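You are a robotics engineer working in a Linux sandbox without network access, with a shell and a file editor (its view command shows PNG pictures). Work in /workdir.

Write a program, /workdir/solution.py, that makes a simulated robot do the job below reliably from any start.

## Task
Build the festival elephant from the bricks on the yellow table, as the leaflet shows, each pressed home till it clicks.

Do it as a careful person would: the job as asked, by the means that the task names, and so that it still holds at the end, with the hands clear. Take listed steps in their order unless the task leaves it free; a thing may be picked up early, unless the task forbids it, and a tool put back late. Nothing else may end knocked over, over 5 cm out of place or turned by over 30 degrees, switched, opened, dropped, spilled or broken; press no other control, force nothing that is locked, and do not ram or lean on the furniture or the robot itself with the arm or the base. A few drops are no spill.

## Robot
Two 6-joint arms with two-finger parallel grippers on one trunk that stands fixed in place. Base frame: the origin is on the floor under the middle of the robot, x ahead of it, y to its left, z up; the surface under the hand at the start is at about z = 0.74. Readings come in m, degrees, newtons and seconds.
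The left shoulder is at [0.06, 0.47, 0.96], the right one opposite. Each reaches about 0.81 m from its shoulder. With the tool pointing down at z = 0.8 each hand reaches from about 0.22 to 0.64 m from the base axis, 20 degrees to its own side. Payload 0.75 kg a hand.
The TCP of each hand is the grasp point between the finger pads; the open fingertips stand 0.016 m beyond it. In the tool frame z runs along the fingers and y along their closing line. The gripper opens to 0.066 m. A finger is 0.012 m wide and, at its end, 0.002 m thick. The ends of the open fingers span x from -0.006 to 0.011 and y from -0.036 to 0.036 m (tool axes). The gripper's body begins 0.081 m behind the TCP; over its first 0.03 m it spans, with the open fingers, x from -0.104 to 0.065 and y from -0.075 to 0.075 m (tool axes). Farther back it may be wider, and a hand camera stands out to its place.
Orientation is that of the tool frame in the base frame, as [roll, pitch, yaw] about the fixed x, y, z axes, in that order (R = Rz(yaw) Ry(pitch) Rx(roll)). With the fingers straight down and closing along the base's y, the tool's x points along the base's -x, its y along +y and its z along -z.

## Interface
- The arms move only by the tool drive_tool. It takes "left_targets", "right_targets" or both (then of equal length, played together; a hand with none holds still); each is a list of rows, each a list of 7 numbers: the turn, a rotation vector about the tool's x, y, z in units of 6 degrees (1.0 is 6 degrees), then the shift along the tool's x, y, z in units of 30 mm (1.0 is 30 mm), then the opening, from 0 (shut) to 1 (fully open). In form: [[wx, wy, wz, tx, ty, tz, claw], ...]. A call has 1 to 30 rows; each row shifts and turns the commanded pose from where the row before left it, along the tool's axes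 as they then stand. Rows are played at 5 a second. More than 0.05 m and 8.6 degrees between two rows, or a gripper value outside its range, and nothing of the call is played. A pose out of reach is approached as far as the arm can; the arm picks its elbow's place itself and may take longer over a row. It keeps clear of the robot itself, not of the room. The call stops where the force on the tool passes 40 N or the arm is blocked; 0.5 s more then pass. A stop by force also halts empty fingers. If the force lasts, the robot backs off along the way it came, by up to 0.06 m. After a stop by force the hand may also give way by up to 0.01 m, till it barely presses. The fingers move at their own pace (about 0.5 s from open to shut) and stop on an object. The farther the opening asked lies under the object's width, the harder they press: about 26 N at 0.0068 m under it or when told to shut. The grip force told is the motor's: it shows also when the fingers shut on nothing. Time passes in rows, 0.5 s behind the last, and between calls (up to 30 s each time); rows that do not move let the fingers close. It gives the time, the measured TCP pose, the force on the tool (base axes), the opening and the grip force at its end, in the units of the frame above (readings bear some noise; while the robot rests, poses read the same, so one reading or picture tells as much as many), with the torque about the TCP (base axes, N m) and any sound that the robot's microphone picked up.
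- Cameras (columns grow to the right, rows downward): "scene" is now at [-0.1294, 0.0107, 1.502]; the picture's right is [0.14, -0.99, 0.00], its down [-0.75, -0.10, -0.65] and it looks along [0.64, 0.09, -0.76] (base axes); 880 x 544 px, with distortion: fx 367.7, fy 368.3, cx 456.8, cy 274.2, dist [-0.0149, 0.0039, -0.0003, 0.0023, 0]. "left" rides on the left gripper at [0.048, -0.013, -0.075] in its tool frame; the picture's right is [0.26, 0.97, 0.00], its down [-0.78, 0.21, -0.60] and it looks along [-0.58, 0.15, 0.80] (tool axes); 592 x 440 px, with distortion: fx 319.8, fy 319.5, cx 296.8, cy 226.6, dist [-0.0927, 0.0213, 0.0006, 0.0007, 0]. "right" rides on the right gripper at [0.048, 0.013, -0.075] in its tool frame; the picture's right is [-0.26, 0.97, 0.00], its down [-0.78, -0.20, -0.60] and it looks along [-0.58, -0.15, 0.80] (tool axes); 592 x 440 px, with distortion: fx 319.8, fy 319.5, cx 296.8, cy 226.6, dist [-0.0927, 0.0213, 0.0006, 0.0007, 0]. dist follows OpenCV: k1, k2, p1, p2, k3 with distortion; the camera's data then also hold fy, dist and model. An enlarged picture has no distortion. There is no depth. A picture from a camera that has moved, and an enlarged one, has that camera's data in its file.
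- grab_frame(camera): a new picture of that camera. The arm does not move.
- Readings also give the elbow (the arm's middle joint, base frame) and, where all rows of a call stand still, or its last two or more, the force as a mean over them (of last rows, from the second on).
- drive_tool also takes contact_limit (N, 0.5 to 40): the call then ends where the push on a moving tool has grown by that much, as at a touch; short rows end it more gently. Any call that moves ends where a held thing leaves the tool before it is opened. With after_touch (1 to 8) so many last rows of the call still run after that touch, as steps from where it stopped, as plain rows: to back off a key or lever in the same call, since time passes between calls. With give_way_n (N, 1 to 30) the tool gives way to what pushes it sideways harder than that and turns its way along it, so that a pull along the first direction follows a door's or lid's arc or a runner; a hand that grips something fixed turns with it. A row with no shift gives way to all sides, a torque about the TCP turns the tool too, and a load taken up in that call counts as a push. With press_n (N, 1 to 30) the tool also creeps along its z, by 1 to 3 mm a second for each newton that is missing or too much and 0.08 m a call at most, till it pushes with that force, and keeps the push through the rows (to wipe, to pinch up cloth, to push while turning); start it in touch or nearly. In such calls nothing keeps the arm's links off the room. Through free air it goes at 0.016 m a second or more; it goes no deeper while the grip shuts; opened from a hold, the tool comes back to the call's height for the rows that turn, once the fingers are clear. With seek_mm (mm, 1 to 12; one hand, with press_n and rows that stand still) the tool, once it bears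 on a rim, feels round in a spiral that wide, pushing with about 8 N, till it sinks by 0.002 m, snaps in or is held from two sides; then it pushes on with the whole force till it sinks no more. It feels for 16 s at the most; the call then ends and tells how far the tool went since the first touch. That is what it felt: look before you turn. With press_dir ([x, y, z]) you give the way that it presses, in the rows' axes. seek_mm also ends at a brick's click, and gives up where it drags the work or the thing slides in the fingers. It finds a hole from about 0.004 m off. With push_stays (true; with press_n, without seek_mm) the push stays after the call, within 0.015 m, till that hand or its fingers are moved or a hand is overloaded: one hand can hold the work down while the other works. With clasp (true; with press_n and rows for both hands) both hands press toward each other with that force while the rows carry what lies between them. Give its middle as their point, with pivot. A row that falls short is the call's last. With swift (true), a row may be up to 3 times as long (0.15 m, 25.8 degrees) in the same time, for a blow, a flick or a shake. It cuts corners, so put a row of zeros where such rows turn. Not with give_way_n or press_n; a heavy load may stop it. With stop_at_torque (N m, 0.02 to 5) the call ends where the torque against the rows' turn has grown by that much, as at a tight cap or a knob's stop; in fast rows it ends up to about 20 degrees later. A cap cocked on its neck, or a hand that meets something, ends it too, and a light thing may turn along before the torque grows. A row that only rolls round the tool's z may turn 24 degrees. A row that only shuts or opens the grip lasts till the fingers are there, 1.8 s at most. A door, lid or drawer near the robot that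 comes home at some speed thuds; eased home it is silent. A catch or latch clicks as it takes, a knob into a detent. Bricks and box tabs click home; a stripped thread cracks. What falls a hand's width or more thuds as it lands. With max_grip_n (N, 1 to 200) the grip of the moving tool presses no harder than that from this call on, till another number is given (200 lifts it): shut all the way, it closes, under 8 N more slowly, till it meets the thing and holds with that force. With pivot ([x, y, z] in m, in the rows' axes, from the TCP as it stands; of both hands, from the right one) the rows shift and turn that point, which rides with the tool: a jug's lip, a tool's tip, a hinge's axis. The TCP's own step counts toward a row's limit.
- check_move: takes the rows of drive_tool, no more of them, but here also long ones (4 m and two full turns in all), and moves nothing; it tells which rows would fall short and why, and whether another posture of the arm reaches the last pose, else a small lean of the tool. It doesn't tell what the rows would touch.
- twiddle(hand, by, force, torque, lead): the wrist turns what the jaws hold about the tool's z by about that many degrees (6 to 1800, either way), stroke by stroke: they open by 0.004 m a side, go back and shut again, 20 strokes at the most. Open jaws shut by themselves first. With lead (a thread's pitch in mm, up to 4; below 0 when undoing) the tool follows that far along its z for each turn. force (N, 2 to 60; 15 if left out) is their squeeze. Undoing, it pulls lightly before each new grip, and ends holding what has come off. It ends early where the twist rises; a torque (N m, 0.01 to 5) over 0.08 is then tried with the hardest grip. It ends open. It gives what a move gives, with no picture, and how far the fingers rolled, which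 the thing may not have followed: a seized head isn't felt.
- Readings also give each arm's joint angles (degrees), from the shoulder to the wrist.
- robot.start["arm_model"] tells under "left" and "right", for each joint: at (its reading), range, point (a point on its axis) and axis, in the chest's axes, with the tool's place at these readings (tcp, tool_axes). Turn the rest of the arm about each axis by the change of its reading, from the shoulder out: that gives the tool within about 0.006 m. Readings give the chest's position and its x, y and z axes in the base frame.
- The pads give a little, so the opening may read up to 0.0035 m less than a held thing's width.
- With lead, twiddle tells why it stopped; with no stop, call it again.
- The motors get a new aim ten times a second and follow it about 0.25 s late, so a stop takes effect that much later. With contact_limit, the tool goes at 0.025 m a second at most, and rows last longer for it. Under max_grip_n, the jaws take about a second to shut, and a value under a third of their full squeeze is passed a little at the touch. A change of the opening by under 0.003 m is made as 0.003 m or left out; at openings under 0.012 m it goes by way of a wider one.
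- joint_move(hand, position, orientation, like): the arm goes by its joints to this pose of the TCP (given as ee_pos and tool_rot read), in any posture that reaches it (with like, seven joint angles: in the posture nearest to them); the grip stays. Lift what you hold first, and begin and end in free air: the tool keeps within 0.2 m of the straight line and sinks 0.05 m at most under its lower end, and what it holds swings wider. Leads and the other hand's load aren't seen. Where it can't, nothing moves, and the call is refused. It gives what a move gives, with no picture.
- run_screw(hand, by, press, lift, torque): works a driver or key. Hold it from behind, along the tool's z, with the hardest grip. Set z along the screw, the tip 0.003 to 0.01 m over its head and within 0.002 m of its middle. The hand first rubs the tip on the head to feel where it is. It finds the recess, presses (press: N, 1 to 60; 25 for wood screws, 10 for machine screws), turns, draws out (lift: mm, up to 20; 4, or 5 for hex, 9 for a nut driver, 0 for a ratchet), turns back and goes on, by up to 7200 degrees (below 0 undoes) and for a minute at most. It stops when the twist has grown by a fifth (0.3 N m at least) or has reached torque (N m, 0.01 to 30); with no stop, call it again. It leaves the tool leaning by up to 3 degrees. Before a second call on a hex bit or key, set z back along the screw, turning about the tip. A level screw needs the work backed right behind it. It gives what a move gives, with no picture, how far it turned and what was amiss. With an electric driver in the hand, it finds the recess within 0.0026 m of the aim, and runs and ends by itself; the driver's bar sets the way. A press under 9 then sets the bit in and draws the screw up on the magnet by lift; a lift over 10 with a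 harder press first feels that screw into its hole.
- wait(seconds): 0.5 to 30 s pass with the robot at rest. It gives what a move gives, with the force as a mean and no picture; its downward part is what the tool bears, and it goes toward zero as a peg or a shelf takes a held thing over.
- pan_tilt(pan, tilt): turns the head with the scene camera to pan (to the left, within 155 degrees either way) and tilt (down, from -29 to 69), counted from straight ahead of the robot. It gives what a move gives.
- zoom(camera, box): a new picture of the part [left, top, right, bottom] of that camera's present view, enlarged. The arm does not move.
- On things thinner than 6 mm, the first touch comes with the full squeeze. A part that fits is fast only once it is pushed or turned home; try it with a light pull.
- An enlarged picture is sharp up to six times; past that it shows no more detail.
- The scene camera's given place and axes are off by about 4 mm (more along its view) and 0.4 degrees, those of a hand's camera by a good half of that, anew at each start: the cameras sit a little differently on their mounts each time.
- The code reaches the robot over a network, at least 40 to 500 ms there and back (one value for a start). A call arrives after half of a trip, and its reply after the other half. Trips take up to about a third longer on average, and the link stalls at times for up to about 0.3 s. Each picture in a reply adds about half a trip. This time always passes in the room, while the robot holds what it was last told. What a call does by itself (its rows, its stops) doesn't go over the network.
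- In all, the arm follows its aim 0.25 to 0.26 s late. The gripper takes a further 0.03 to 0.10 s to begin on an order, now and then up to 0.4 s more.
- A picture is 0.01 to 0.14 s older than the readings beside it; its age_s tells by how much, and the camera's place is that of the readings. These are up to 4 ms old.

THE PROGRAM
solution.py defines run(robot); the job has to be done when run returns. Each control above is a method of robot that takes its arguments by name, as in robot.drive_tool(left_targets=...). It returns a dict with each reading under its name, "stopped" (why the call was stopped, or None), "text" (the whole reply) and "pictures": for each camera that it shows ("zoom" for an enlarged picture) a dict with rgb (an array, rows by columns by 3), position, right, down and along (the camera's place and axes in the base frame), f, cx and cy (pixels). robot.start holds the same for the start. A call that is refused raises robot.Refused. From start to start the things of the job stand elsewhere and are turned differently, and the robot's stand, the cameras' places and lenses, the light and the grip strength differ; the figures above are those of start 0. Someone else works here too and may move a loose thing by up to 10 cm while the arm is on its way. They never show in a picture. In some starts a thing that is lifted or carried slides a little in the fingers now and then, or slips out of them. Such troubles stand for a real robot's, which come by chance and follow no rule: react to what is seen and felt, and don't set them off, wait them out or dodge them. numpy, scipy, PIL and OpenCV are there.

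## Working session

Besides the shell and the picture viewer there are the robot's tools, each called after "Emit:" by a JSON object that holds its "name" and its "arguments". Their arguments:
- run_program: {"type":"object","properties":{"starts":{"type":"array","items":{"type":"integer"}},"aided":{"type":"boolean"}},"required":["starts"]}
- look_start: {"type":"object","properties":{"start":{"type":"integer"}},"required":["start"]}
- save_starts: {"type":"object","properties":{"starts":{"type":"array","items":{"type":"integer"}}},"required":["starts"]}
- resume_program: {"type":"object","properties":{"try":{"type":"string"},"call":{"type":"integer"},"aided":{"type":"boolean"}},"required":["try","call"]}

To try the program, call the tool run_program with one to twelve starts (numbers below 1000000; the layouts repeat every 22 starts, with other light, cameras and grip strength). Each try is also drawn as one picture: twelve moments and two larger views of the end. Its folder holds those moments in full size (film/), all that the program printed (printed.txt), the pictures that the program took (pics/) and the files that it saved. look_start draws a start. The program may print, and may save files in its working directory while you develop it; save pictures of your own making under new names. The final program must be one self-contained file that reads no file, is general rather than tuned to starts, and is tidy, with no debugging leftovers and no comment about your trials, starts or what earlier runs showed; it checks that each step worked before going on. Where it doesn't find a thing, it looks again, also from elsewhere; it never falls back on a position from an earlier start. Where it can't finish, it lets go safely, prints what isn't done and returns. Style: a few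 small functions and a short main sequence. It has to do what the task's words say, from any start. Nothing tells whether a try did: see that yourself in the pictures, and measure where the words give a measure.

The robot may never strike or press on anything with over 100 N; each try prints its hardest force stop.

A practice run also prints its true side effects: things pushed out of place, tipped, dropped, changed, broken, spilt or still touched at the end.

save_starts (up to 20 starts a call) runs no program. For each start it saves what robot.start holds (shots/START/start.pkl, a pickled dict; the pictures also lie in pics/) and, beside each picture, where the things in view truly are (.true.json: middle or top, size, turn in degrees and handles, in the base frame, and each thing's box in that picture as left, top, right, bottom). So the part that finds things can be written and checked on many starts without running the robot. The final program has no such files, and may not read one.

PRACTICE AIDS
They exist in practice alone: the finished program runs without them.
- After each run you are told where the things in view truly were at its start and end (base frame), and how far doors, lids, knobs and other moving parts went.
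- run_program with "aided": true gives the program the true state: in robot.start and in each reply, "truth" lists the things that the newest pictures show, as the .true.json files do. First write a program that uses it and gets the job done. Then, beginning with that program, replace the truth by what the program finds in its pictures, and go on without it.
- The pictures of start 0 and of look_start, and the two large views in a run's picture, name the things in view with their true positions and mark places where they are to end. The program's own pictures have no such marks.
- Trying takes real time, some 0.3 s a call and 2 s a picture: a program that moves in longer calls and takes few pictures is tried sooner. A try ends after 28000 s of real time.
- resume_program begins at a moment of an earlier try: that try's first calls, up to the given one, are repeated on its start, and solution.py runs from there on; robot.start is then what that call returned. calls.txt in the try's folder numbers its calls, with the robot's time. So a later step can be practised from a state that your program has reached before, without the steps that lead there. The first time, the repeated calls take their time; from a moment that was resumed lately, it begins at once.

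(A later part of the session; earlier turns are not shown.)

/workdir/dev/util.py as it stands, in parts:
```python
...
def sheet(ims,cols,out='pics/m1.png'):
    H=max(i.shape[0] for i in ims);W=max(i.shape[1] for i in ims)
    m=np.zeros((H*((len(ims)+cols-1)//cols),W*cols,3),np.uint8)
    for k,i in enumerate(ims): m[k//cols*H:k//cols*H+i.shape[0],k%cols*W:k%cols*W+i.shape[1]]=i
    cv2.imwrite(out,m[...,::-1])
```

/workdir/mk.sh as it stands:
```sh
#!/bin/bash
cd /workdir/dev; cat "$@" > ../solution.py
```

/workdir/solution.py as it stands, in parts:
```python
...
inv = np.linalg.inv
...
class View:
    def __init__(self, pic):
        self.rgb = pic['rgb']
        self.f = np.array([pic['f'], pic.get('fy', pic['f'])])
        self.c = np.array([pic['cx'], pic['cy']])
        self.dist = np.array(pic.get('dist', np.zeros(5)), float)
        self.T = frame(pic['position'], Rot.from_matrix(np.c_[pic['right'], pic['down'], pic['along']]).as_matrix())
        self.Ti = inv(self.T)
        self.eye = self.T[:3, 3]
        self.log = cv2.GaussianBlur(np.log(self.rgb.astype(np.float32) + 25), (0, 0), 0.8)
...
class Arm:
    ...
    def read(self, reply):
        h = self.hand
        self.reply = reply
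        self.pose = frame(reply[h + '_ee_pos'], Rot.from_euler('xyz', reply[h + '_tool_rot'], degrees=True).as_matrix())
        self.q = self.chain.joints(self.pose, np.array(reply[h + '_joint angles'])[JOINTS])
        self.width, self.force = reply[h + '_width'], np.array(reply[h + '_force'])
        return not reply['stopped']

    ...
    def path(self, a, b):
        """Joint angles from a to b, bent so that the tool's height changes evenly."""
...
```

View /workdir/pics/m1.png

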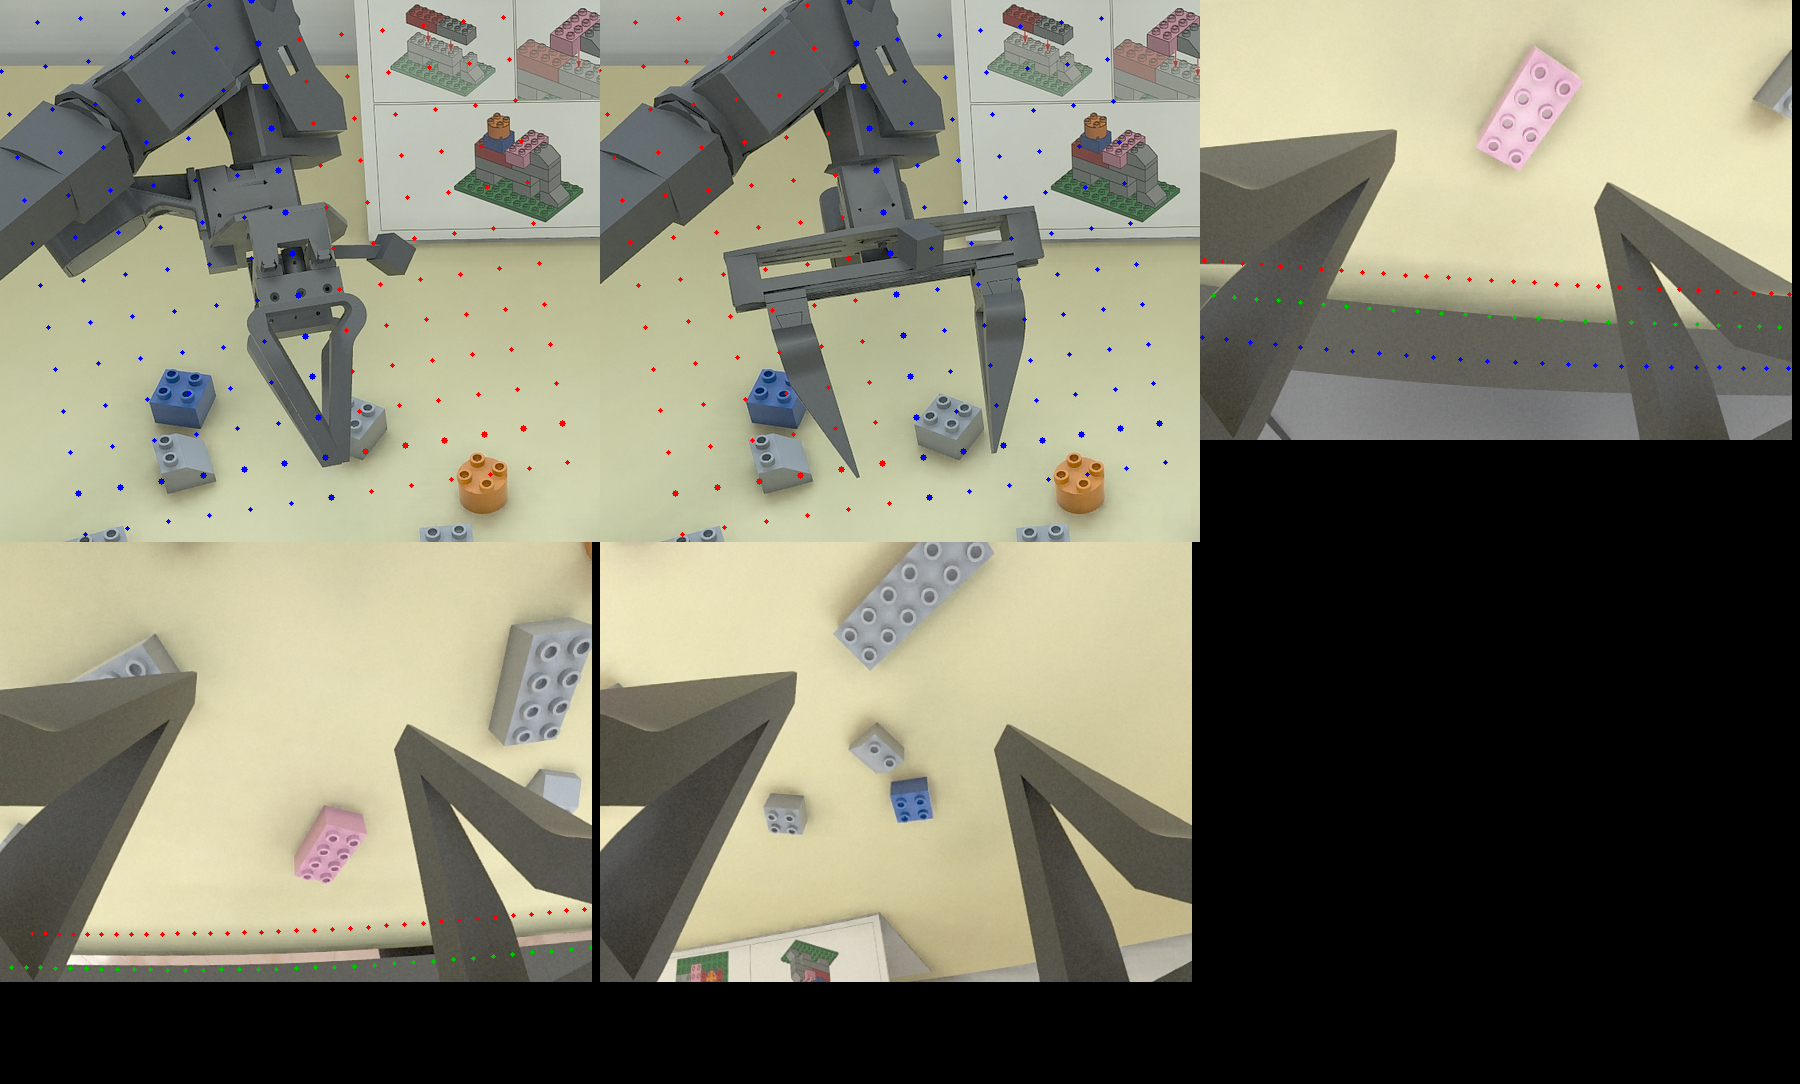

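```bash
cd /workdir
cat > dev/head.py <<'E'
"""Builds the festival elephant from the loose bricks on the table."""
from collections import namedtuple

import cv2
import numpy as np
from numpy.linalg import inv, norm
from scipy.spatial import ConvexHull
from scipy.spatial.transform import Rotation as Rot

TABLE = 0.74
PITCH, HIGH, PLATE_H, LIP, GAP = 0.016, 0.0192, 0.0064, 0.0068, 0.0002
STUD, R_OUT, R_IN = 0.0043, 0.00465, 0.0029


# ---------------------------------------------------------------- poses

def frame(p=(0, 0, 0), R=np.eye(3)):
    T = np.eye(4)
    T[:3, :3], T[:3, 3] = R, p
    return T


def turn(x, y, z):
    return frame(R=Rot.from_rotvec([x, y, z], degrees=True).as_matrix())


def flat(x, y, z, yaw=0.0):
    return frame((x, y, z)) @ turn(0, 0, yaw)


def raised(T, dz):
    return frame((0, 0, dz)) @ T


def carry(T, P):
    return P @ T[:3, :3].T + T[:3, 3]


def twist(T):
    return np.r_[Rot.from_matrix(T[:3, :3]).as_rotvec(), T[:3, 3]]


def untwist(v):
    return frame(v[3:], Rot.from_rotvec(v[:3]).as_matrix())


def apart(A, B):
    v = twist(inv(A) @ B)
    return norm(v[3:]), np.degrees(norm(v[:3]))


def bearing(v):
    return np.degrees(np.arctan2(v[1], v[0]))


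def wrap(angle):
    return (angle + 180) % 360 - 180


def hull(points):
    return np.unique(ConvexHull(points).equations.round(6), axis=0)


def box(xs, ys, zs):
    return np.array([(x, y, z) for x in xs for y in ys for z in zs])


def hidden(eye, P, solids, margin=0.0):
    """Which of the points lie behind one of the convex solids."""
    out = np.zeros(P.shape[:-1], bool)
    for H in solids:
        start = H[:, :3] @ eye + H[:, 3] - margin
        rate = (P - eye) @ H[:, :3].T
        t = -start / np.where(abs(rate) < 1e-12, 1e-12, rate)
        out |= np.where(rate < 0, t, 0).max(-1) < np.minimum(np.where(rate >= 0, t, 1).min(-1), 1)
    return out


# ---------------------------------------------------------------- bricks and leaflet

def circle(c, r, n):
    a = (np.arange(n) + 0.5) * 2 * np.pi / n
    d = np.c_[np.cos(a), np.sin(a), 0 * a]
    return np.c_[c + r * d, -d[:, 1], d[:, 0], 0 * a]


def segment(a, b):
    n = max(2, int(norm(b - a) / 0.0016))
    t = np.linspace(0, 1, n + 2)[1:-1, None]
    return np.c_[a + t * (b - a), np.tile((b - a) / norm(b - a), (n, 1))]


class Part:
    """A brick: its studs, its corners and points with tangents along its edges. The origin is under its middle."""

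    def __init__(self, name, nx, ny, form='box', high=HIGH):
        self.name, self.colour, self.form, self.high = name, name.split()[0], form, high
        a, b = self.half = np.array([nx, ny]) * PITCH / 2 - GAP
        self.period = 360 if form == 'slope' else 90 if nx == ny else 180
        self.studs = np.array([[(i - (nx - 1) / 2) * PITCH, (j - (ny - 1) / 2) * PITCH, high + STUD]
                               for i in range(1 if form == 'slope' else nx) for j in range(ny)])
        if form == 'round':
            self.lines = np.vstack([circle((0, 0, z), a, 56) for z in (0, high)])
            self.corners = self.lines[::4, :3]
        else:
            side = [(-a, 0), (a, 0)] + ([(a, LIP), (0, high)] if form == 'slope' else [(a, high)]) + [(-a, high)]
            u, v = (np.array([[x, y, z] for x, z in side]) for y in (-b, b))
            pairs = [*zip(u, v), *zip(u, np.roll(u, 1, 0)), *zip(v, np.roll(v, 1, 0))]
            self.lines = np.vstack([segment(*p) for p in pairs])
            self.corners = np.vstack([u, v])
        self.rings = np.vstack([circle(s, r, 12) for s in self.studs for r in (R_IN, R_OUT)])
        points = np.vstack([self.corners] + [s + box((-0.004, 0.004), (-0.004, 0.004), (0,)) for s in self.studs])
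        self.envelope = points[ConvexHull(points).vertices]
        self.model = Model([(self, np.eye(4))])


class Model:
    """Parts that are joined, as the cameras see them."""

    def __init__(self, placed):
        self.placed, self.main = placed, placed[0][0]
        edges = [np.c_[carry(T, E[:, :3]), E[:, 3:] @ T[:3, :3].T] for p, T in placed for E in (p.lines, p.rings)]
        self.ring = np.concatenate([np.full(len(E), i % 2 == 1) for i, E in enumerate(edges)])
        self.owner = np.concatenate([np.full(len(E), i // 2) for i, E in enumerate(edges)])
        self.points, self.tangents = np.hsplit(np.vstack(edges), 2)
        self.solids = [hull(carry(T, p.corners)) for p, T in placed]
        self.studs = np.vstack([carry(T, p.studs) for p, T in placed])

    def seen(self, eye):
        P = self.points
        ok = ~hidden(eye, P, self.solids, -0.0002)
        for z in np.unique(self.studs[:, 2].round(5)):
            S = self.studs[abs(self.studs[:, 2] - z) < 1e-4, :2]
            for level in (z - 0.0003, z - STUD / 2):
                i = np.flatnonzero(ok & (P[:, 2] < level) & (eye[2] > level))
                Q = P[i, :2] + (eye - P[i])[:, :2] * ((level - P[i, 2]) / (eye[2] - P[i, 2]))[:, None]
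                ok[i] = (((Q[:, None] - S) ** 2).sum(-1) > (R_OUT + 0.0003) ** 2).all(1)
        return ok

    def bulk(self, T):
        return [carry(T @ S, p.envelope) for p, S in self.placed]


def slot(column, level, yaw=0):
    return flat((column - 4.5) * PITCH, 0, PLATE_H + level * HIGH, yaw)


PLATE = Part('green plate', 10, 6, high=PLATE_H)
LEG, SLOPE = Part('grey 2x2', 2, 2), Part('grey slope', 2, 2, 'slope')
Step = namedtuple('Step', 'part slot away')  # away: the free side along the plate, where a neighbour abuts
LEAFLET = [Step(LEG, slot(1.5, 0), 0),
           Step(LEG, slot(5.5, 0), 0),
           Step(Part('grey 2x6', 6, 2), slot(3.5, 1), 0),
           Step(SLOPE, slot(8.5, 0), 0),
           Step(Part('grey 1x2', 1, 2), slot(8, 1), 0),
           Step(Part('red 2x4', 4, 2), slot(2.5, 2), 0),
           Step(Part('grey 2x4', 4, 2), slot(6.5, 2), 1),
           Step(Part('pink 2x4', 4, 2), slot(5.5, 3, 90), 0),
           Step(SLOPE, slot(7.5, 3), 1),
           Step(Part('blue 2x2', 2, 2), slot(2.5, 3), 0),
           Step(Part('orange round', 2, 2, 'round'), slot(2.5, 4), 0)]
STAGES = [Model([(PLATE, np.eye(4))] + [s[:2] for s in LEAFLET[:n]]) for n in range(len(LEAFLET) + 1)]
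E
cat > dev/see.py <<'E'


# ---------------------------------------------------------------- fitting models to pictures

TINTS = {'table': (0.08, -0.45), 'grey': (0.0, 0.0), 'pink': (0.45, 0.2), 'red': (1.15, -0.05),
         'orange': (0.65, -0.9), 'blue': (-0.55, 0.6), 'green': (-0.8, -0.5)}
TINT = {name: i for i, name in enumerate(TINTS)}
# How far a fit may stray from its guess: three turns (radians) and three shifts (m).
ON_TABLE = np.array([0.01, 0.01, 1, 0.1, 0.1, 0.003])
LOOSE = np.array([0.07, 0.07, 1, 0.1, 0.1, 0.01])
NEAR = np.array([0.05, 0.05, 0.05, 0.004, 0.004, 0.004])
Fit = namedtuple('Fit', 'quality pose')


def chroma(log):
    return log[..., [0, 2]] - log[..., 1:2]


def tints(log):
    return ((chroma(log)[..., None, :] - np.array(list(TINTS.values()), np.float32)) ** 2).sum(-1).argmin(-1)


class View:
    """A picture with its camera, white-balanced on the table. Blockers are solids that hide parts of it."""

    def __init__(self, pic, blockers=()):
        self.rgb, self.blockers = pic['rgb'], list(blockers)
        self.f, self.c = np.array([pic['f'], pic.get('fy', pic['f'])]), np.array([pic['cx'], pic['cy']])
        self.dist = np.array(pic.get('dist', np.zeros(5)), float)
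        self.eye = np.array(pic['position'])
        self.inverse = inv(frame(self.eye, Rot.from_matrix(np.c_[pic['right'], pic['down'], pic['along']]).as_matrix()))
        self.log = cv2.GaussianBlur(np.log(self.rgb.astype(np.float32) + 25), (0, 0), 0.8)
        few = self.log[::8, ::8]
        table = few[tints(few) == TINT['table']]
        if len(table) > 200:
            self.log[..., [0, 2]] -= np.median(chroma(table), 0) - TINTS['table']

    def project(self, P):
        Q = carry(self.inverse, P)
        z = np.maximum(Q[..., 2], 1e-3)
        x, y = np.clip(Q[..., 0] / z, -2, 2), np.clip(Q[..., 1] / z, -2, 2)
        k1, k2, p1, p2, _ = self.dist
        r = x * x + y * y
        k = 1 + k1 * r + k2 * r * r
        return np.stack([x * k + 2 * p1 * x * y + p2 * (r + 2 * x * x),
                         y * k + p1 * (r + 2 * y * y) + 2 * p2 * x * y], -1) * self.f + self.c

    def inside(self, uv, margin=3):
        return ((uv > margin) & (uv < np.array(self.rgb.shape[1::-1]) - 1 - margin)).all(-1)

    def shows(self, P, margin=3):
        return self.inside(self.project(P), margin) & ~hidden(self.eye, P, self.blockers)

    def sample(self, uv):
        uv = uv.astype(np.float32)
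        return cv2.remap(self.log, uv[..., 0], uv[..., 1], cv2.INTER_LINEAR, borderMode=cv2.BORDER_REPLICATE)


def visible(view, model, T):
    return np.flatnonzero(model.seen(carry(inv(T), view.eye)) & view.shows(carry(T, model.points)))


def outline(view, model, T, i):
    P = carry(T, model.points[i])
    uv = view.project(P)
    t = view.project(P + model.tangents[i] @ T[:3, :3].T * 1e-4) - uv
    t /= norm(t, axis=1, keepdims=True) + 1e-12
    return P, uv, t, np.c_[-t[:, 1], t[:, 0]]


def quality(view, model, T, only=None):
    """From 0 to 1: how well the picture bears out the visible edges and stud rims (of one part only, if given)."""
    i = visible(view, model, T)
    i = i if only is None else i[model.owner[i] == only]
    if len(i) < 12:
        return 0.0
    _, uv, t, n = outline(view, model, T, i)
    s = view.sample(uv[:, None] + np.stack([n, -n, t, -t], 1))
    across, along = ((s[:, 0] - s[:, 1]) ** 2).sum(1), ((s[:, 2] - s[:, 3]) ** 2).sum(1)
    support, ring = (across - along) / (across + along + 0.004), model.ring[i]
    return np.mean([support[k].sum() / (k.sum() + 5) for k in (ring, ~ring)])


def solve(view, T, P, n, off, weight, prior, sigma):
    """One robust Gauss-Newton step: the model's points P are to move by off pixels along n."""
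    uv = view.project(carry(T, P))
    J = np.stack([((view.project(carry(T @ untwist(d), P)) - uv) * n).sum(1) / 1e-5 for d in np.eye(6) * 1e-5], 1)
    pull = -twist(inv(prior) @ T) / sigma ** 2
    w = weight
    for _ in range(4):
        step = np.linalg.solve(J.T * w @ J + np.diag(sigma ** -2.0), J.T * w @ off + pull)
        r = abs(off - J @ step)
        w = weight / (1 + (r / max(0.35, 1.5 * np.median(r))) ** 2) ** 2
    return T @ untwist(step)


def refine(view, model, T, prior, sigma, reaches=(0.002, 0.0015, 0.001, 0.0007, 0.0007)):
    """Pull the model's edges onto the picture's."""
    ticks = np.linspace(-1, 1, 17)
    for k, reach in enumerate(reaches):
        if k % 2 == 0:
            i = visible(view, model, T)
        if len(i) < 12:
            break
        P, uv, _, n = outline(view, model, T, i)
        span = np.maximum(np.where(model.ring[i], 0.0007, reach) * view.f[0] / norm(P - view.eye, axis=1), 1.2)
        at = uv[:, None] + (ticks * span[:, None])[..., None] * n[:, None]
        g = norm(view.sample(at + 0.7 * n[:, None]) - view.sample(at - 0.7 * n[:, None]), axis=-1)
        peak = (g[:, 1:-1] >= g[:, :-2]) & (g[:, 1:-1] > g[:, 2:])
        j = (np.minimum(g[:, 1:-1], 0.3) * peak * (1 - 0.5 * ticks[1:-1] ** 2)).argmax(1) + 1
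        r = np.arange(len(i))
        a, b, c = g[r, j - 1], g[r, j], g[r, j + 1]
        off = (ticks[j] + np.clip(0.5 * (a - c) / (a - 2 * b + c - 1e-9), -1, 1) / 8) * span
        T = solve(view, T, model.points[i], n, off, 0.5 * peak[r, j - 1] * b * b / (b * b + 0.06 ** 2), prior, sigma)
    return Fit(quality(view, model, T), T)


def plane_grid(half, res):
    ticks = np.arange(-round(half / res), round(half / res) + 1) * res
    return np.stack(np.meshgrid(ticks, ticks, [0.0]), -1)[:, :, 0]


def stud_map(view, G, colour, res):
    """How much each point of the grid G looks like the top of a stud of this colour; zero off the peaks."""
    uv = view.project(G)
    log = view.sample(uv)
    grey = cv2.GaussianBlur(log.mean(2), (0, 0), 0.6)
    gx, gy = cv2.Sobel(grey, cv2.CV_32F, 1, 0) / 8, cv2.Sobel(grey, cv2.CV_32F, 0, 1) / 8
    scale = (view.inside(uv) / (np.hypot(gx, gy) + 0.015)).astype(np.float32)
    K = plane_grid(0.006, res)
    r = norm(K, axis=-1) + 1e-9
    inner, outer = (np.exp(-((r - x) / 0.0005) ** 2) for x in (R_IN, R_OUT))
    w = (0.65 * inner / inner.sum() - 0.35 * outer / outer.sum()) / r
    S = cv2.filter2D(gx * scale, -1, w * K[..., 0]) + cv2.filter2D(gy * scale, -1, w * K[..., 1])
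    S = np.maximum(S, -0.7 * S)
    S *= (S == cv2.dilate(S, np.ones((15, 15)))) & (S > 0.42)
    allowed = [TINT[colour], TINT['grey']] + [TINT['table']] * (colour == 'grey')
    S[S > 0] *= np.isin(tints(cv2.blur(log, (15, 15))[S > 0]), allowed)
    return S


def stud_matches(S, shown, part, span, yaws, res):
    """Shifts and turns that lay the part's studs on peaks of S and none beside them, the best first."""
    wide = (0.0015 + 0.015 * norm(part.half)) / res
    D = cv2.GaussianBlur(S, (0, 0), wide)[::2, ::2] * 2 * np.pi * wide ** 2
    studs = part.studs[:, :2]
    beside = np.vstack([studs + d for d in PITCH * np.array([(1, 0), (-1, 0), (0, 1), (0, -1)])])
    beside = np.unique(beside[norm(beside[:, None] - studs, axis=2).min(1) > 0.001].round(4), axis=0)
    n, c, found = int(span / res / 2), len(D) // 2, []
    for yaw in yaws:
        total = 0
        for image, points in (((D - 0.15) * shown, studs), (-D, beside)):
            for dx, dy in np.rint(points @ turn(0, 0, yaw)[:2, :2].T / res / 2).astype(int):
                total = total + image[c + dy - n:c + dy + n + 1, c + dx - n:c + dx + n + 1]
        best = (total == cv2.dilate(total, np.ones((9, 9)))) & (total > max(0.3, 0.6 * total.max()))
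        found += [(total[a, b], (b - n) * 2 * res, (a - n) * 2 * res, yaw) for a, b in np.argwhere(best)]
    used = []
    for _, x, y, yaw in sorted(found, reverse=True):
        if not any(np.hypot(x - a, y - b) < 0.007 and abs(wrap(yaw - c)) < 30 for a, b, c in used):
            used.append((x, y, yaw))
            yield x, y, yaw


def search(view, model, guess, span, yaws, sigma, tries=4, res=0.0005):
    """The best fit near the guess: match the studs over shifts and turns, then refine on the edges."""
    part = model.main
    G = carry(guess @ flat(0, 0, part.studs[0, 2]), plane_grid(span + norm(part.half) + PITCH, res))
    S = stud_map(view, G, part.colour, res)
    peaks, fits = view.project(G[S > 0]), [Fit(0.0, guess)]
    for _, (x, y, yaw) in zip(range(tries), stud_matches(S, view.shows(G[::2, ::2], 10), part, span, yaws, res)):
        T, prior = guess @ flat(x, y, 0, yaw), guess @ turn(0, 0, yaw)
        for gate in (0.004, 0.003, 0.002):
            uv = view.project(carry(T, part.studs))
            d = norm(uv[:, None] - peaks, axis=2)
            k = np.flatnonzero(d.min(1) < gate * view.f[0] / norm(T[:3, 3] - view.eye))
            if len(k):
                T = solve(view, T, np.repeat(part.studs[k], 2, 0), np.tile(np.eye(2), (len(k), 1)),
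                          (peaks[d.argmin(1)] - uv)[k].ravel(), np.ones(2 * len(k)), prior, sigma)
        fits.append(refine(view, model, T, prior, sigma))
    return max(fits, key=lambda fit: fit.quality)
E
cat > dev/survey.py <<'E'


# ---------------------------------------------------------------- surveying the table

CELL, CORNER = 0.002, np.array([0.17, -0.70])
GRID = np.stack(np.meshgrid(np.arange(0.17, 0.90, CELL), np.arange(-0.70, 0.70, CELL), [TABLE]), -1)[:, :, 0]
PLATFORM = hull(box((-0.3, 0.187), (-0.8, 0.8), (0.775, 0.832)))
Brick = namedtuple('Brick', 'part pose')


def disk(diameter):
    return cv2.getStructuringElement(cv2.MORPH_ELLIPSE, (int(diameter / CELL) | 1,) * 2)


def opened(mask, diameter):
    return cv2.morphologyEx(mask.astype(np.uint8), cv2.MORPH_OPEN, disk(diameter)) > 0


def grown(mask, by):
    return cv2.dilate(mask.astype(np.uint8), disk(2 * by)) > 0


def blobs(mask, least):
    """The mask's connected regions of at least this area, the largest first."""
    n, labels, stats, _ = cv2.connectedComponentsWithStats(mask.astype(np.uint8))
    area = stats[1:, 4] * CELL ** 2
    return [labels == i + 1 for i in np.argsort(-area) if area[i] >= least]


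def footprint(bodies, eye=None):
    """The cells of the table under these convex bodies, or behind them as seen from the eye."""
    mask = np.zeros(GRID.shape[:2], np.uint8)
    for P in bodies:
        if eye is not None:
            P = eye + (P - eye) * (eye[2] - TABLE) / np.maximum(eye[2] - P[:, 2:], 0.01)
        cv2.fillConvexPoly(mask, cv2.convexHull(np.rint((P[:, :2] - CORNER) / CELL).astype(np.int32)), 1)
    return mask > 0


def mosaic(tiles, res=0.0006):
    """Enlarged pictures from one place, joined to one picture that looks straight down."""
    eye = np.array(tiles[0]['position'])
    far, left = GRID[-1, -1, :2]
    pic = dict(position=eye, right=[0, -1, 0], down=[-1, 0, 0], along=[0, 0, -1], f=(eye[2] - TABLE) / res,
               cx=(left - eye[1]) / res, cy=(far - eye[0]) / res)
    size = int((left - CORNER[1]) / res), int((far - CORNER[0]) / res)

    def matrix(p):
        return np.array([[p['f'], 0, p['cx']], [0, p['f'], p['cy']], [0, 0, 1]]) @ [p['right'], p['down'], p['along']]

    rgb = np.zeros(size[::-1] + (3,), np.uint8)
    for tile in tiles:
        H = matrix(pic) @ inv(matrix(tile))
        core = np.pad(np.ones(np.array(tile['rgb'].shape[:2]) - 6, np.uint8), 3)
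        cv2.copyTo(cv2.warpPerspective(tile['rgb'], H, size, flags=cv2.INTER_CUBIC),
                   cv2.warpPerspective(core, H, size, flags=cv2.INTER_NEAREST), rgb)
    return View(dict(pic, rgb=rgb), [PLATFORM])


def overview(robot):
    whole = View(robot.grab_frame(camera='scene')['pictures']['scene'])
    size = np.array(whole.rgb.shape[1::-1])
    uv = whole.project(GRID[::len(GRID) - 1, ::GRID.shape[1] - 1].reshape(-1, 3))
    low, high = np.maximum(uv.min(0), 0), np.minimum(uv.max(0), size)
    count = np.array([4, 2])
    tile = size * min(1, ((high - low) / count / size).max() * 1.06)
    xs, ys = (np.linspace(low[i], high[i] - tile[i], count[i]) for i in (0, 1))
    return mosaic([robot.zoom(camera='scene', box=[int(v) for v in (x, y, x + tile[0], y + tile[1])])['pictures']['zoom']
                   for y in ys for x in xs])


def level(T):
    return flat(*T[:2, 3], TABLE, bearing(T[:, 0]))


class Survey:
    """What one view shows on the table: the plate with its bricks, the loose bricks and the free room."""

    def __init__(self, view, built, sigma=ON_TABLE):
        self.view, self.built, self.sigma, self.stage = view, built, sigma, STAGES[built]
        self.tint = tints(cv2.blur(view.sample(view.project(GRID)), (2, 2)))
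        self.shown = view.shows(GRID)
        self.bare = opened(self.shown & (self.tint == TINT['table']), 0.006)
        self.plate = self.find_plate()
        work = footprint(self.stage.bulk(self.plate) if self.plate is not None else [], view.eye)
        self.room = ~grown(opened(~self.bare & ~grown(work, 0.003), 0.08), 0.004)
        things = self.shown & ~self.bare & (self.tint != TINT['green'])
        if self.plate is not None:
            things &= ~grown(footprint(self.stage.bulk(self.plate)[1:], view.eye), 0.003)
        self.bricks, self.unknown = self.find_bricks(opened(things & self.room, 0.01))

    def find_plate(self):
        fits = [Fit(0.35, None)]
        for blob in blobs(grown(opened(self.tint == TINT['green'], 0.006), 0.02), 0.006)[:3]:
            (x, y), size, angle = cv2.minAreaRect(GRID[blob][:, :2].astype(np.float32))
            yaws = [a + b for a in np.arange(-16, 17, 2) for b in (0, 90, 180, 270)]
            fits.append(search(self.view, self.stage, flat(x, y, TABLE, angle), 0.035, yaws, self.sigma, 6))
        best = max(fits, key=lambda fit: fit.quality)
        self.plate_quality = best.quality
        return None if best.pose is None else level(best.pose)

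    def explain(self, blob):
        """The upright brick that accounts best for the blob, with the cells that it covers."""
        cells = GRID[blob]
        middle = (cells.min(0) + cells.max(0)) / 2
        middle += (self.view.eye - middle) * 0.012 / (self.view.eye[2] - TABLE)
        span = np.clip(np.ptp(cells, axis=0).max() / 2 - 0.005, 0.02, 0.1)
        share = np.bincount(self.tint[blob], minlength=len(TINTS)) / blob.sum()
        options = []
        for part in {step.part.name: step.part for step in LEAFLET[self.built:]}.values():
            if share[TINT[part.colour]] > 0.15:
                fit = search(self.view, part.model, flat(*middle[:2], TABLE), span, range(0, part.period, 5), self.sigma, 2)
                cover = footprint(part.model.bulk(fit.pose), self.view.eye) & self.shown
                filled = (cover & ~self.bare).sum() / (cover.sum() + 1)
                if fit.quality > 0.4 and filled > 0.8 and (cover & blob).sum() > 0.5 * cover.sum():
                    options.append((fit.quality + filled + (cover & blob).sum() / blob.sum(), Brick(part, level(fit.pose)), cover))
                    DEBUG.append((part.name, round(fit.quality, 2), round(filled, 2), round(options[-1][0], 2), fit.pose[:2, 3].round(3)))
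        return max(options, key=lambda option: option[0])[1:] if options else (None, blob)

    def find_bricks(self, things):
        bricks, unknown = [], []
        while found := blobs(things, 0.0003):
            brick, cover = self.explain(found[0])
            bricks += [brick] if brick else []
            unknown += [] if brick else [cover]
            things = opened(things & ~grown(cover, 0.002), 0.01)
        return bricks, unknown
DEBUG=[]
E
cat > dev/t12.py <<'E'
import pickle,sys,time
sys.path.insert(0,'dev')
from util import sheet
exec(''.join(open('dev/'+f).read() for f in ('head.py','see.py','survey.py')))
NAME={'green base plate':'green plate','grey two-by-two brick':'grey 2x2','grey two-by-six brick':'grey 2x6','grey two-by-two sloped brick':'grey slope','grey one-by-two brick':'grey 1x2','red two-by-four brick':'red 2x4','grey two-by-four brick':'grey 2x4','pink two-by-four brick':'pink 2x4','blue two-by-two brick':'blue 2x2','orange round brick':'orange round'}
ims=[]
for n in map(int,sys.argv[1:]):
    d=pickle.load(open(f'runs/015_start{n}/survey.pkl','rb')); t=time.time(); v=mosaic(d['tiles']); t1=time.time(); DEBUG.clear(); s=Survey(v,0); t2=time.time()
    out=[]
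    for th in d['truth']:
        c=[b for b in s.bricks+[Brick(PLATE,s.plate)] if b.pose is not None and b.part.name==NAME[th['name']] and norm(b.pose[:2,3]-th['centre'][:2])<0.03]
        if not c: out.append('MISS '+th['name']); print([x for x in DEBUG if norm(x[-1]-th['centre'][:2])<0.04]); continue
        b=c[0]; dy=(bearing(b.pose[:,0])-th['yaw']-(90 if 'one-by' in th['name'] else 0)+b.part.period/2)%b.part.period-b.part.period/2
        out.append('%d,%d,%d'%(*np.rint((b.pose[:2,3]-th['centre'][:2])*1000),round(dy)))
    print(n,'%.1f %.1f'%(t1-t,t2-t1),'plateq %.2f'%s.plate_quality,len(s.bricks),'unk',[GRID[u].mean(0)[:2].round(2).tolist() for u in s.unknown],' '.join(out))
    im=np.array([(230,220,120),(128,128,128),(255,150,200),(220,0,0),(255,140,0),(0,0,255),(0,150,0)],np.uint8)[s.tint]; im[~s.room]//=2
    ims.append(im.transpose(1,0,2)[::-1,::-1][:,40:660])
sheet(ims,3)
E
python dev/t12.py 0 1 2 3 4 5 6 7 8 9
```

```text
[]
[]
[]
[('grey 1x2', np.float64(0.58), np.float64(0.84), np.float64(2.04), array([0.61 , 0.168]))]
[]
[]
[]
[]
0 0.4 5.0 plateq 0.88 4 unk [[0.87, -0.38], [0.89, 0.46], [0.65, 0.39], [0.87, -0.0], [0.49, -0.07], [0.55, 0.23], [0.82, 0.08], [0.65, 0.09], [0.61, -0.1], [0.44, 0.44], [0.81, 0.17], [0.31, 0.22], [0.62, 0.15], [0.84, 0.23], [0.83, 0.11]] 2,10,0 MISS grey two-by-two brick MISS grey two-by-two brick MISS grey two-by-six brick MISS grey two-by-two sloped brick MISS grey one-by-two brick 8,8,0 MISS grey two-by-four brick 5,9,0 MISS grey two-by-two sloped brick 5,10,1 MISS orange round brick
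[]
[]
[]
[('grey 1x2', np.float64(0.64), np.float64(0.89), np.float64(2.23), array([ 0.562, -0.099]))]
[]
1 0.3 5.8 plateq 0.92 7 unk [[0.77, -0.28], [0.75, 0.02], [0.89, 0.31], [0.89, -0.54], [0.42, 0.2], [0.41, -0.18], [0.4, -0.09], [0.49, -0.1], [0.77, -0.04], [0.56, -0.11]] 3,3,0 MISS grey two-by-two brick MISS grey two-by-two brick MISS grey two-by-six brick MISS grey two-by-two sloped brick MISS grey one-by-two brick 6,3,1 4,3,1 8,2,0 3,3,1 3,4,1 6,2,0
[]
[]
[]
[]
[]
[]
[]
2 0.3 3.4 plateq 0.93 4 unk [[0.89, -0.16], [0.5, 0.32], [0.5, 0.08], [0.63, 0.15], [0.61, -0.17], [0.6, 0.26], [0.41, 0.02], [0.38, 0.44]] 7,0,0 MISS grey two-by-two brick MISS grey two-by-two brick MISS grey two-by-six brick MISS grey two-by-two sloped brick MISS grey one-by-two brick 11,0,0 MISS grey two-by-four brick 9,2,0 MISS grey two-by-two sloped brick 14,3,0 13,1,0
[]
[]
[]
[]
3 0.3 4.8 plateq 0.94 7 unk [[0.89, -0.43], [0.81, 0.19], [0.81, -0.1], [0.57, -0.1], [0.43, -0.14], [0.89, 0.33], [0.49, 0.2], [0.4, 0.19], [0.83, 0.13], [0.84, -0.07]] 1,3,1 MISS grey two-by-two brick MISS grey two-by-two brick -3,4,0 -6,5,0 MISS grey one-by-two brick -2,6,0 -2,5,0 0,5,1 MISS grey two-by-two sloped brick -7,3,1 -6,4,0
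[]
[]
[]
[]
[]
[]
[]
[]
4 0.2 5.8 plateq 0.94 3 unk [[0.79, 0.08], [0.89, -0.32], [0.83, 0.2], [0.77, 0.4], [0.63, 0.11], [0.89, 0.59], [0.46, -0.67], [0.44, 0.01], [0.77, 0.29], [0.61, 0.42], [0.67, -0.06], [0.57, 0.33], [0.53, 0.19], [0.33, 0.43], [0.79, 0.32], [0.74, 0.14]] 3,0,0 MISS grey two-by-two brick MISS grey two-by-two brick MISS grey two-by-six brick MISS grey two-by-two sloped brick MISS grey one-by-two brick 5,0,0 MISS grey two-by-four brick 3,0,0 MISS grey two-by-two sloped brick 4,0,0 MISS orange round brick
[]
[]
[]
[]
[]
[('grey 1x2', np.float64(0.62), np.float64(0.86), np.float64(2.16), array([0.565, 0.232]))]
5 0.4 4.3 plateq 0.92 6 unk [[0.86, -0.15], [0.75, 0.25], [0.31, -0.18], [0.64, 0.23], [0.5, -0.29], [0.33, 0.26], [0.79, 0.2], [0.53, 0.25]] 0,6,0 MISS grey two-by-two brick MISS grey two-by-two brick -1,5,-1 MISS grey two-by-two sloped brick MISS grey one-by-two brick -2,6,-1 MISS grey two-by-four brick -3,5,-1 MISS grey two-by-two sloped brick -1,6,0 -5,6,0
[('grey slope', np.float64(0.67), np.float64(0.82), np.float64(2.44), array([0.491, 0.218]))]
[]
[]
[('grey 1x2', np.float64(0.65), np.float64(0.83), np.float64(2.09), array([0.679, 0.152]))]
[]
6 0.3 4.6 plateq 0.92 8 unk [[0.84, -0.27], [0.85, 0.13], [0.65, 0.29], [0.52, -0.12], [0.27, 0.19], [0.84, 0.02], [0.69, 0.14]] 1,2,0 MISS grey two-by-two brick MISS grey two-by-two brick MISS grey two-by-six brick MISS grey two-by-two sloped brick MISS grey one-by-two brick 4,1,-1 5,0,0 2,1,0 4,1,0 3,1,1 4,1,0
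[]
[]
[]
[]
7 0.3 4.3 plateq 0.93 7 unk [[0.85, -0.19], [0.85, 0.23], [0.47, 0.44], [0.43, -0.23], [0.66, 0.13], [0.48, 0.33]] 1,0,0 4,0,0 MISS grey two-by-two brick 3,2,0 MISS grey two-by-two sloped brick MISS grey one-by-two brick 3,-1,0 6,0,0 2,0,0 MISS grey two-by-two sloped brick 2,1,0 7,-2,0
[]
[]
[('grey 1x2', np.float64(0.68), np.float64(0.81), np.float64(2.16), array([0.54, 0.15]))]
8 0.3 5.6 plateq 0.90 9 unk [[0.77, -0.05], [0.89, -0.42], [0.8, 0.24], [0.89, 0.5], [0.43, 0.33], [0.57, 0.25], [0.53, 0.16], [0.81, 0.18]] -2,5,0 -1,4,-1 -2,5,0 MISS grey two-by-six brick -1,4,0 MISS grey one-by-two brick -1,4,0 -2,4,0 -1,4,0 MISS grey two-by-two sloped brick 0,4,0 -3,4,0
[]
[]
[('grey 1x2', np.float64(0.59), np.float64(0.83), np.float64(1.66), array([0.285, 0.261]))]
[]
[]
[]
[('grey 1x2', np.float64(0.6), np.float64(0.85), np.float64(1.83), array([0.416, 0.082]))]
[('grey 1x2', np.float64(0.63), np.float64(0.84), np.float64(2.21), array([ 0.577, -0.026]))]
9 0.2 5.1 plateq 0.91 6 unk [[0.84, -0.15], [0.8, 0.24], [0.49, -0.22], [0.32, 0.29], [0.43, 0.06], [0.57, -0.23], [0.52, 0.2], [0.41, 0.32], [0.4, 0.27], [0.89, 0.35], [0.82, 0.17]] -5,0,0 MISS grey two-by-two brick MISS grey two-by-two brick MISS grey two-by-six brick MISS grey two-by-two sloped brick MISS grey one-by-two brick MISS red two-by-four brick MISS grey two-by-four brick -7,1,0 MISS grey two-by-two sloped brick -11,-3,0 -9,2,0
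```

View /workdir/pics/m1.png

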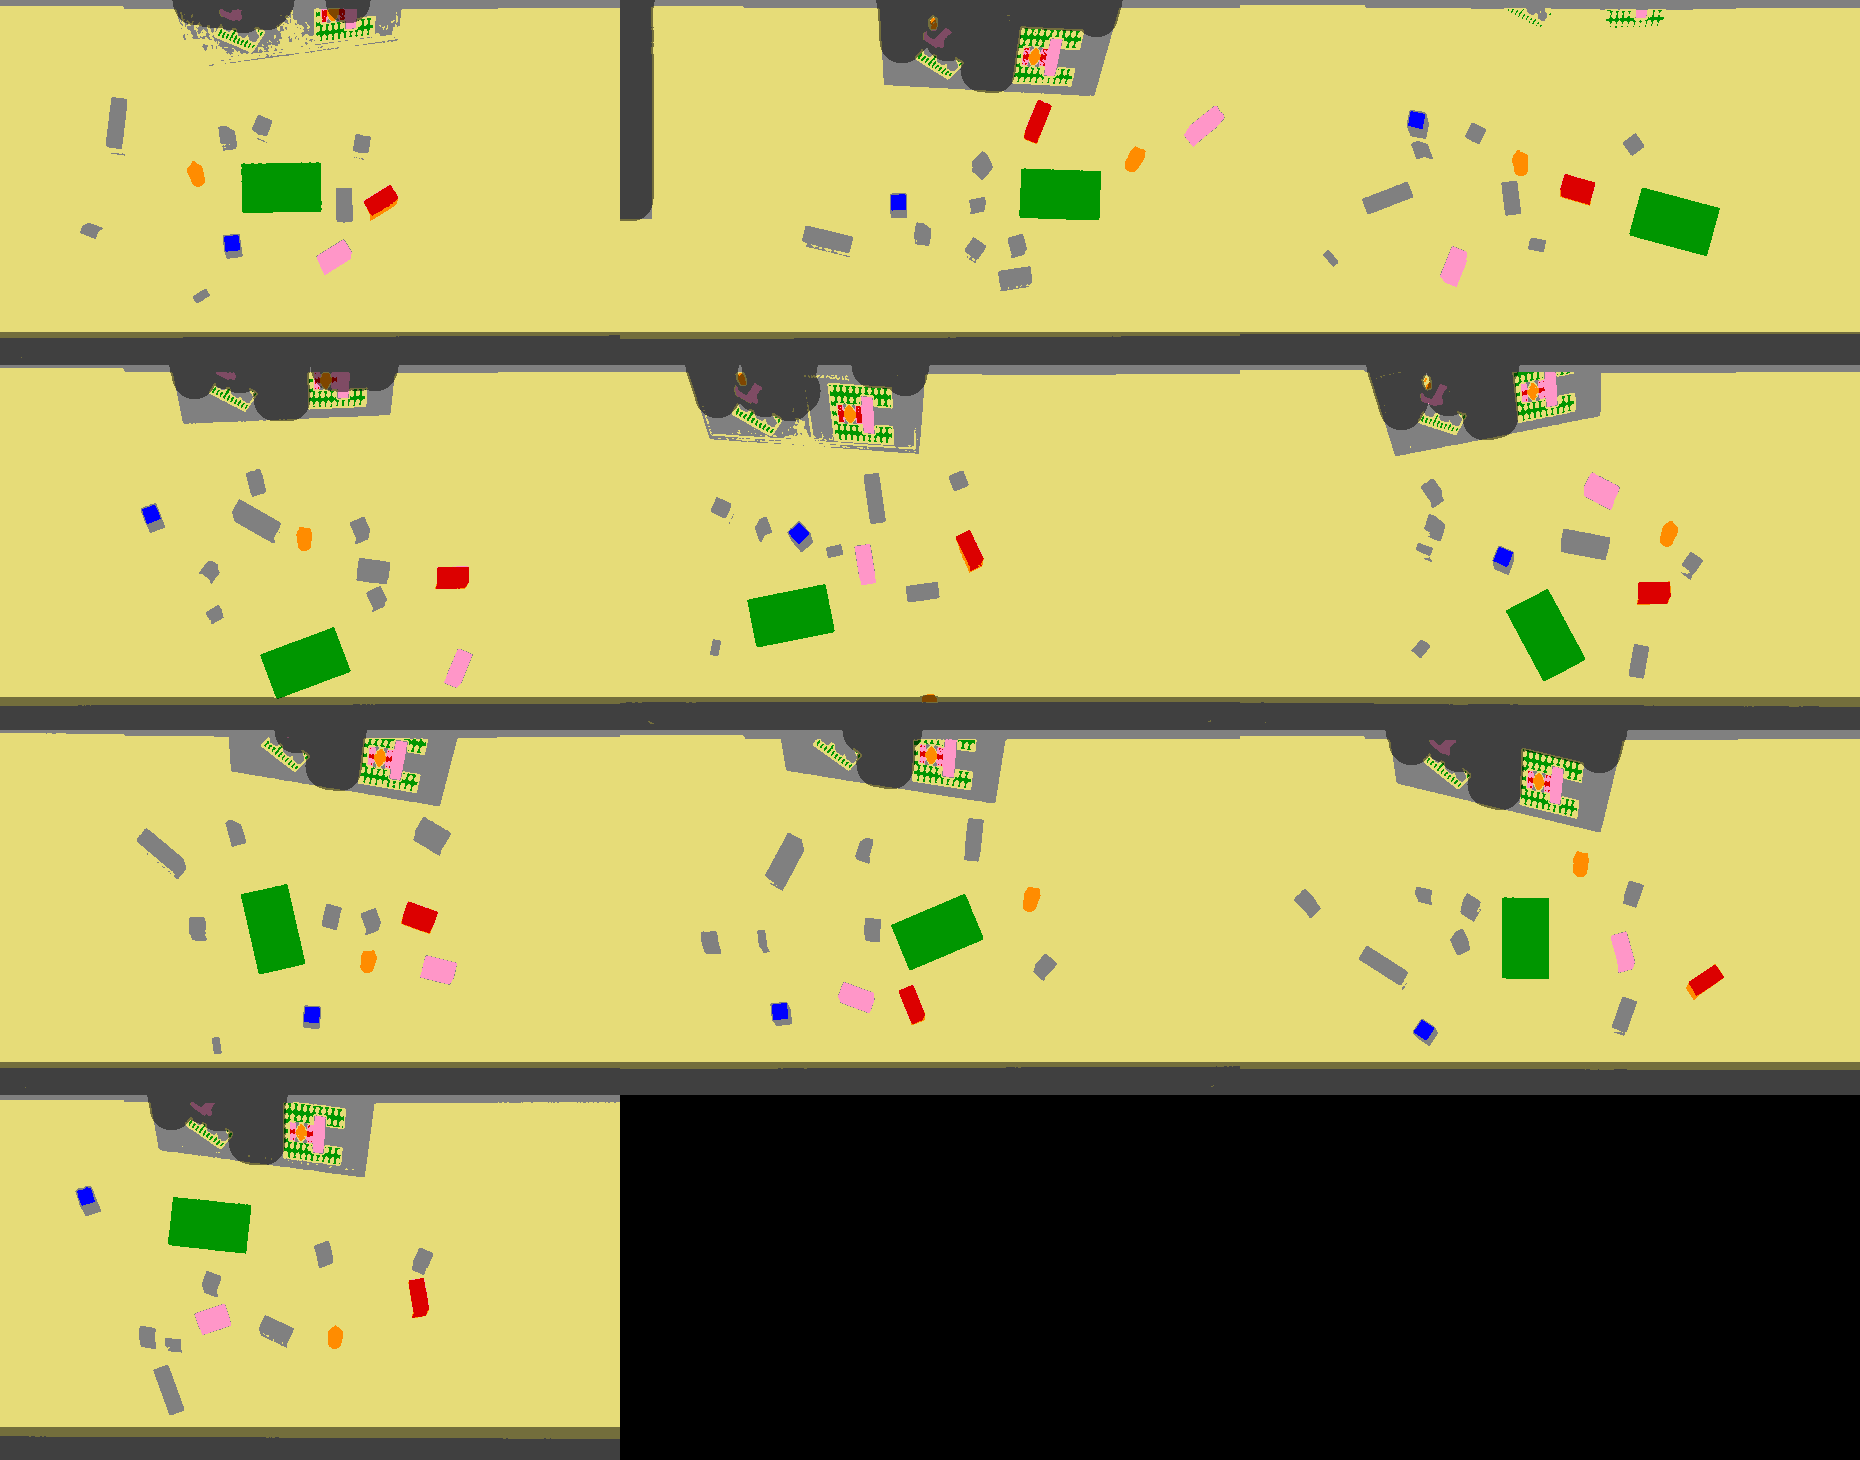

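```bash
cd /workdir; cat > dev/t13.py <<'E'
import pickle,sys,time
sys.path.insert(0,'dev')
from util import sheet
exec(''.join(open('dev/'+f).read() for f in ('head.py','see.py','survey.py')))
ims=[]
for n in (0,2,4,5,9,8):
    d=pickle.load(open(f'runs/015_start{n}/survey.pkl','rb')); v=mosaic(d['tiles'])
    uv=v.project(GRID).astype(np.float32); rgb=cv2.remap(cv2.blur(v.rgb.astype(np.float32),(5,5)),uv[...,0],uv[...,1],cv2.INTER_LINEAR)
    c=chroma(np.log(rgb+2)); m=np.median(c.reshape(-1,2),0); print(n,m); c-=m
    im=np.dstack([np.clip(c[...,1]*800+60,0,255),np.clip(c[...,1]*800+60,0,255),np.clip(abs(c[...,0])*800,0,255)]).astype(np.uint8)
    for th,col in ((0.10,(255,0,0)),):
        cv2.drawContours(im,cv2.findContours((norm(c,axis=-1)>th).astype(np.uint8),cv2.RETR_LIST,cv2.CHAIN_APPROX_NONE)[0],-1,col,1)
    ims.append(im.transpose(1,0,2)[::-1,::-1][:,40:660])
sheet(ims,3)
E
python dev/t13.py
```

```text
0 [ 0.0493 -0.3682]
2 [-0.0302 -0.347 ]
4 [ 0.0883 -0.396 ]
5 [ 0.1319 -0.5066]
9 [ 0.1705 -0.4826]
8 [ 0.0835 -0.4218]
```

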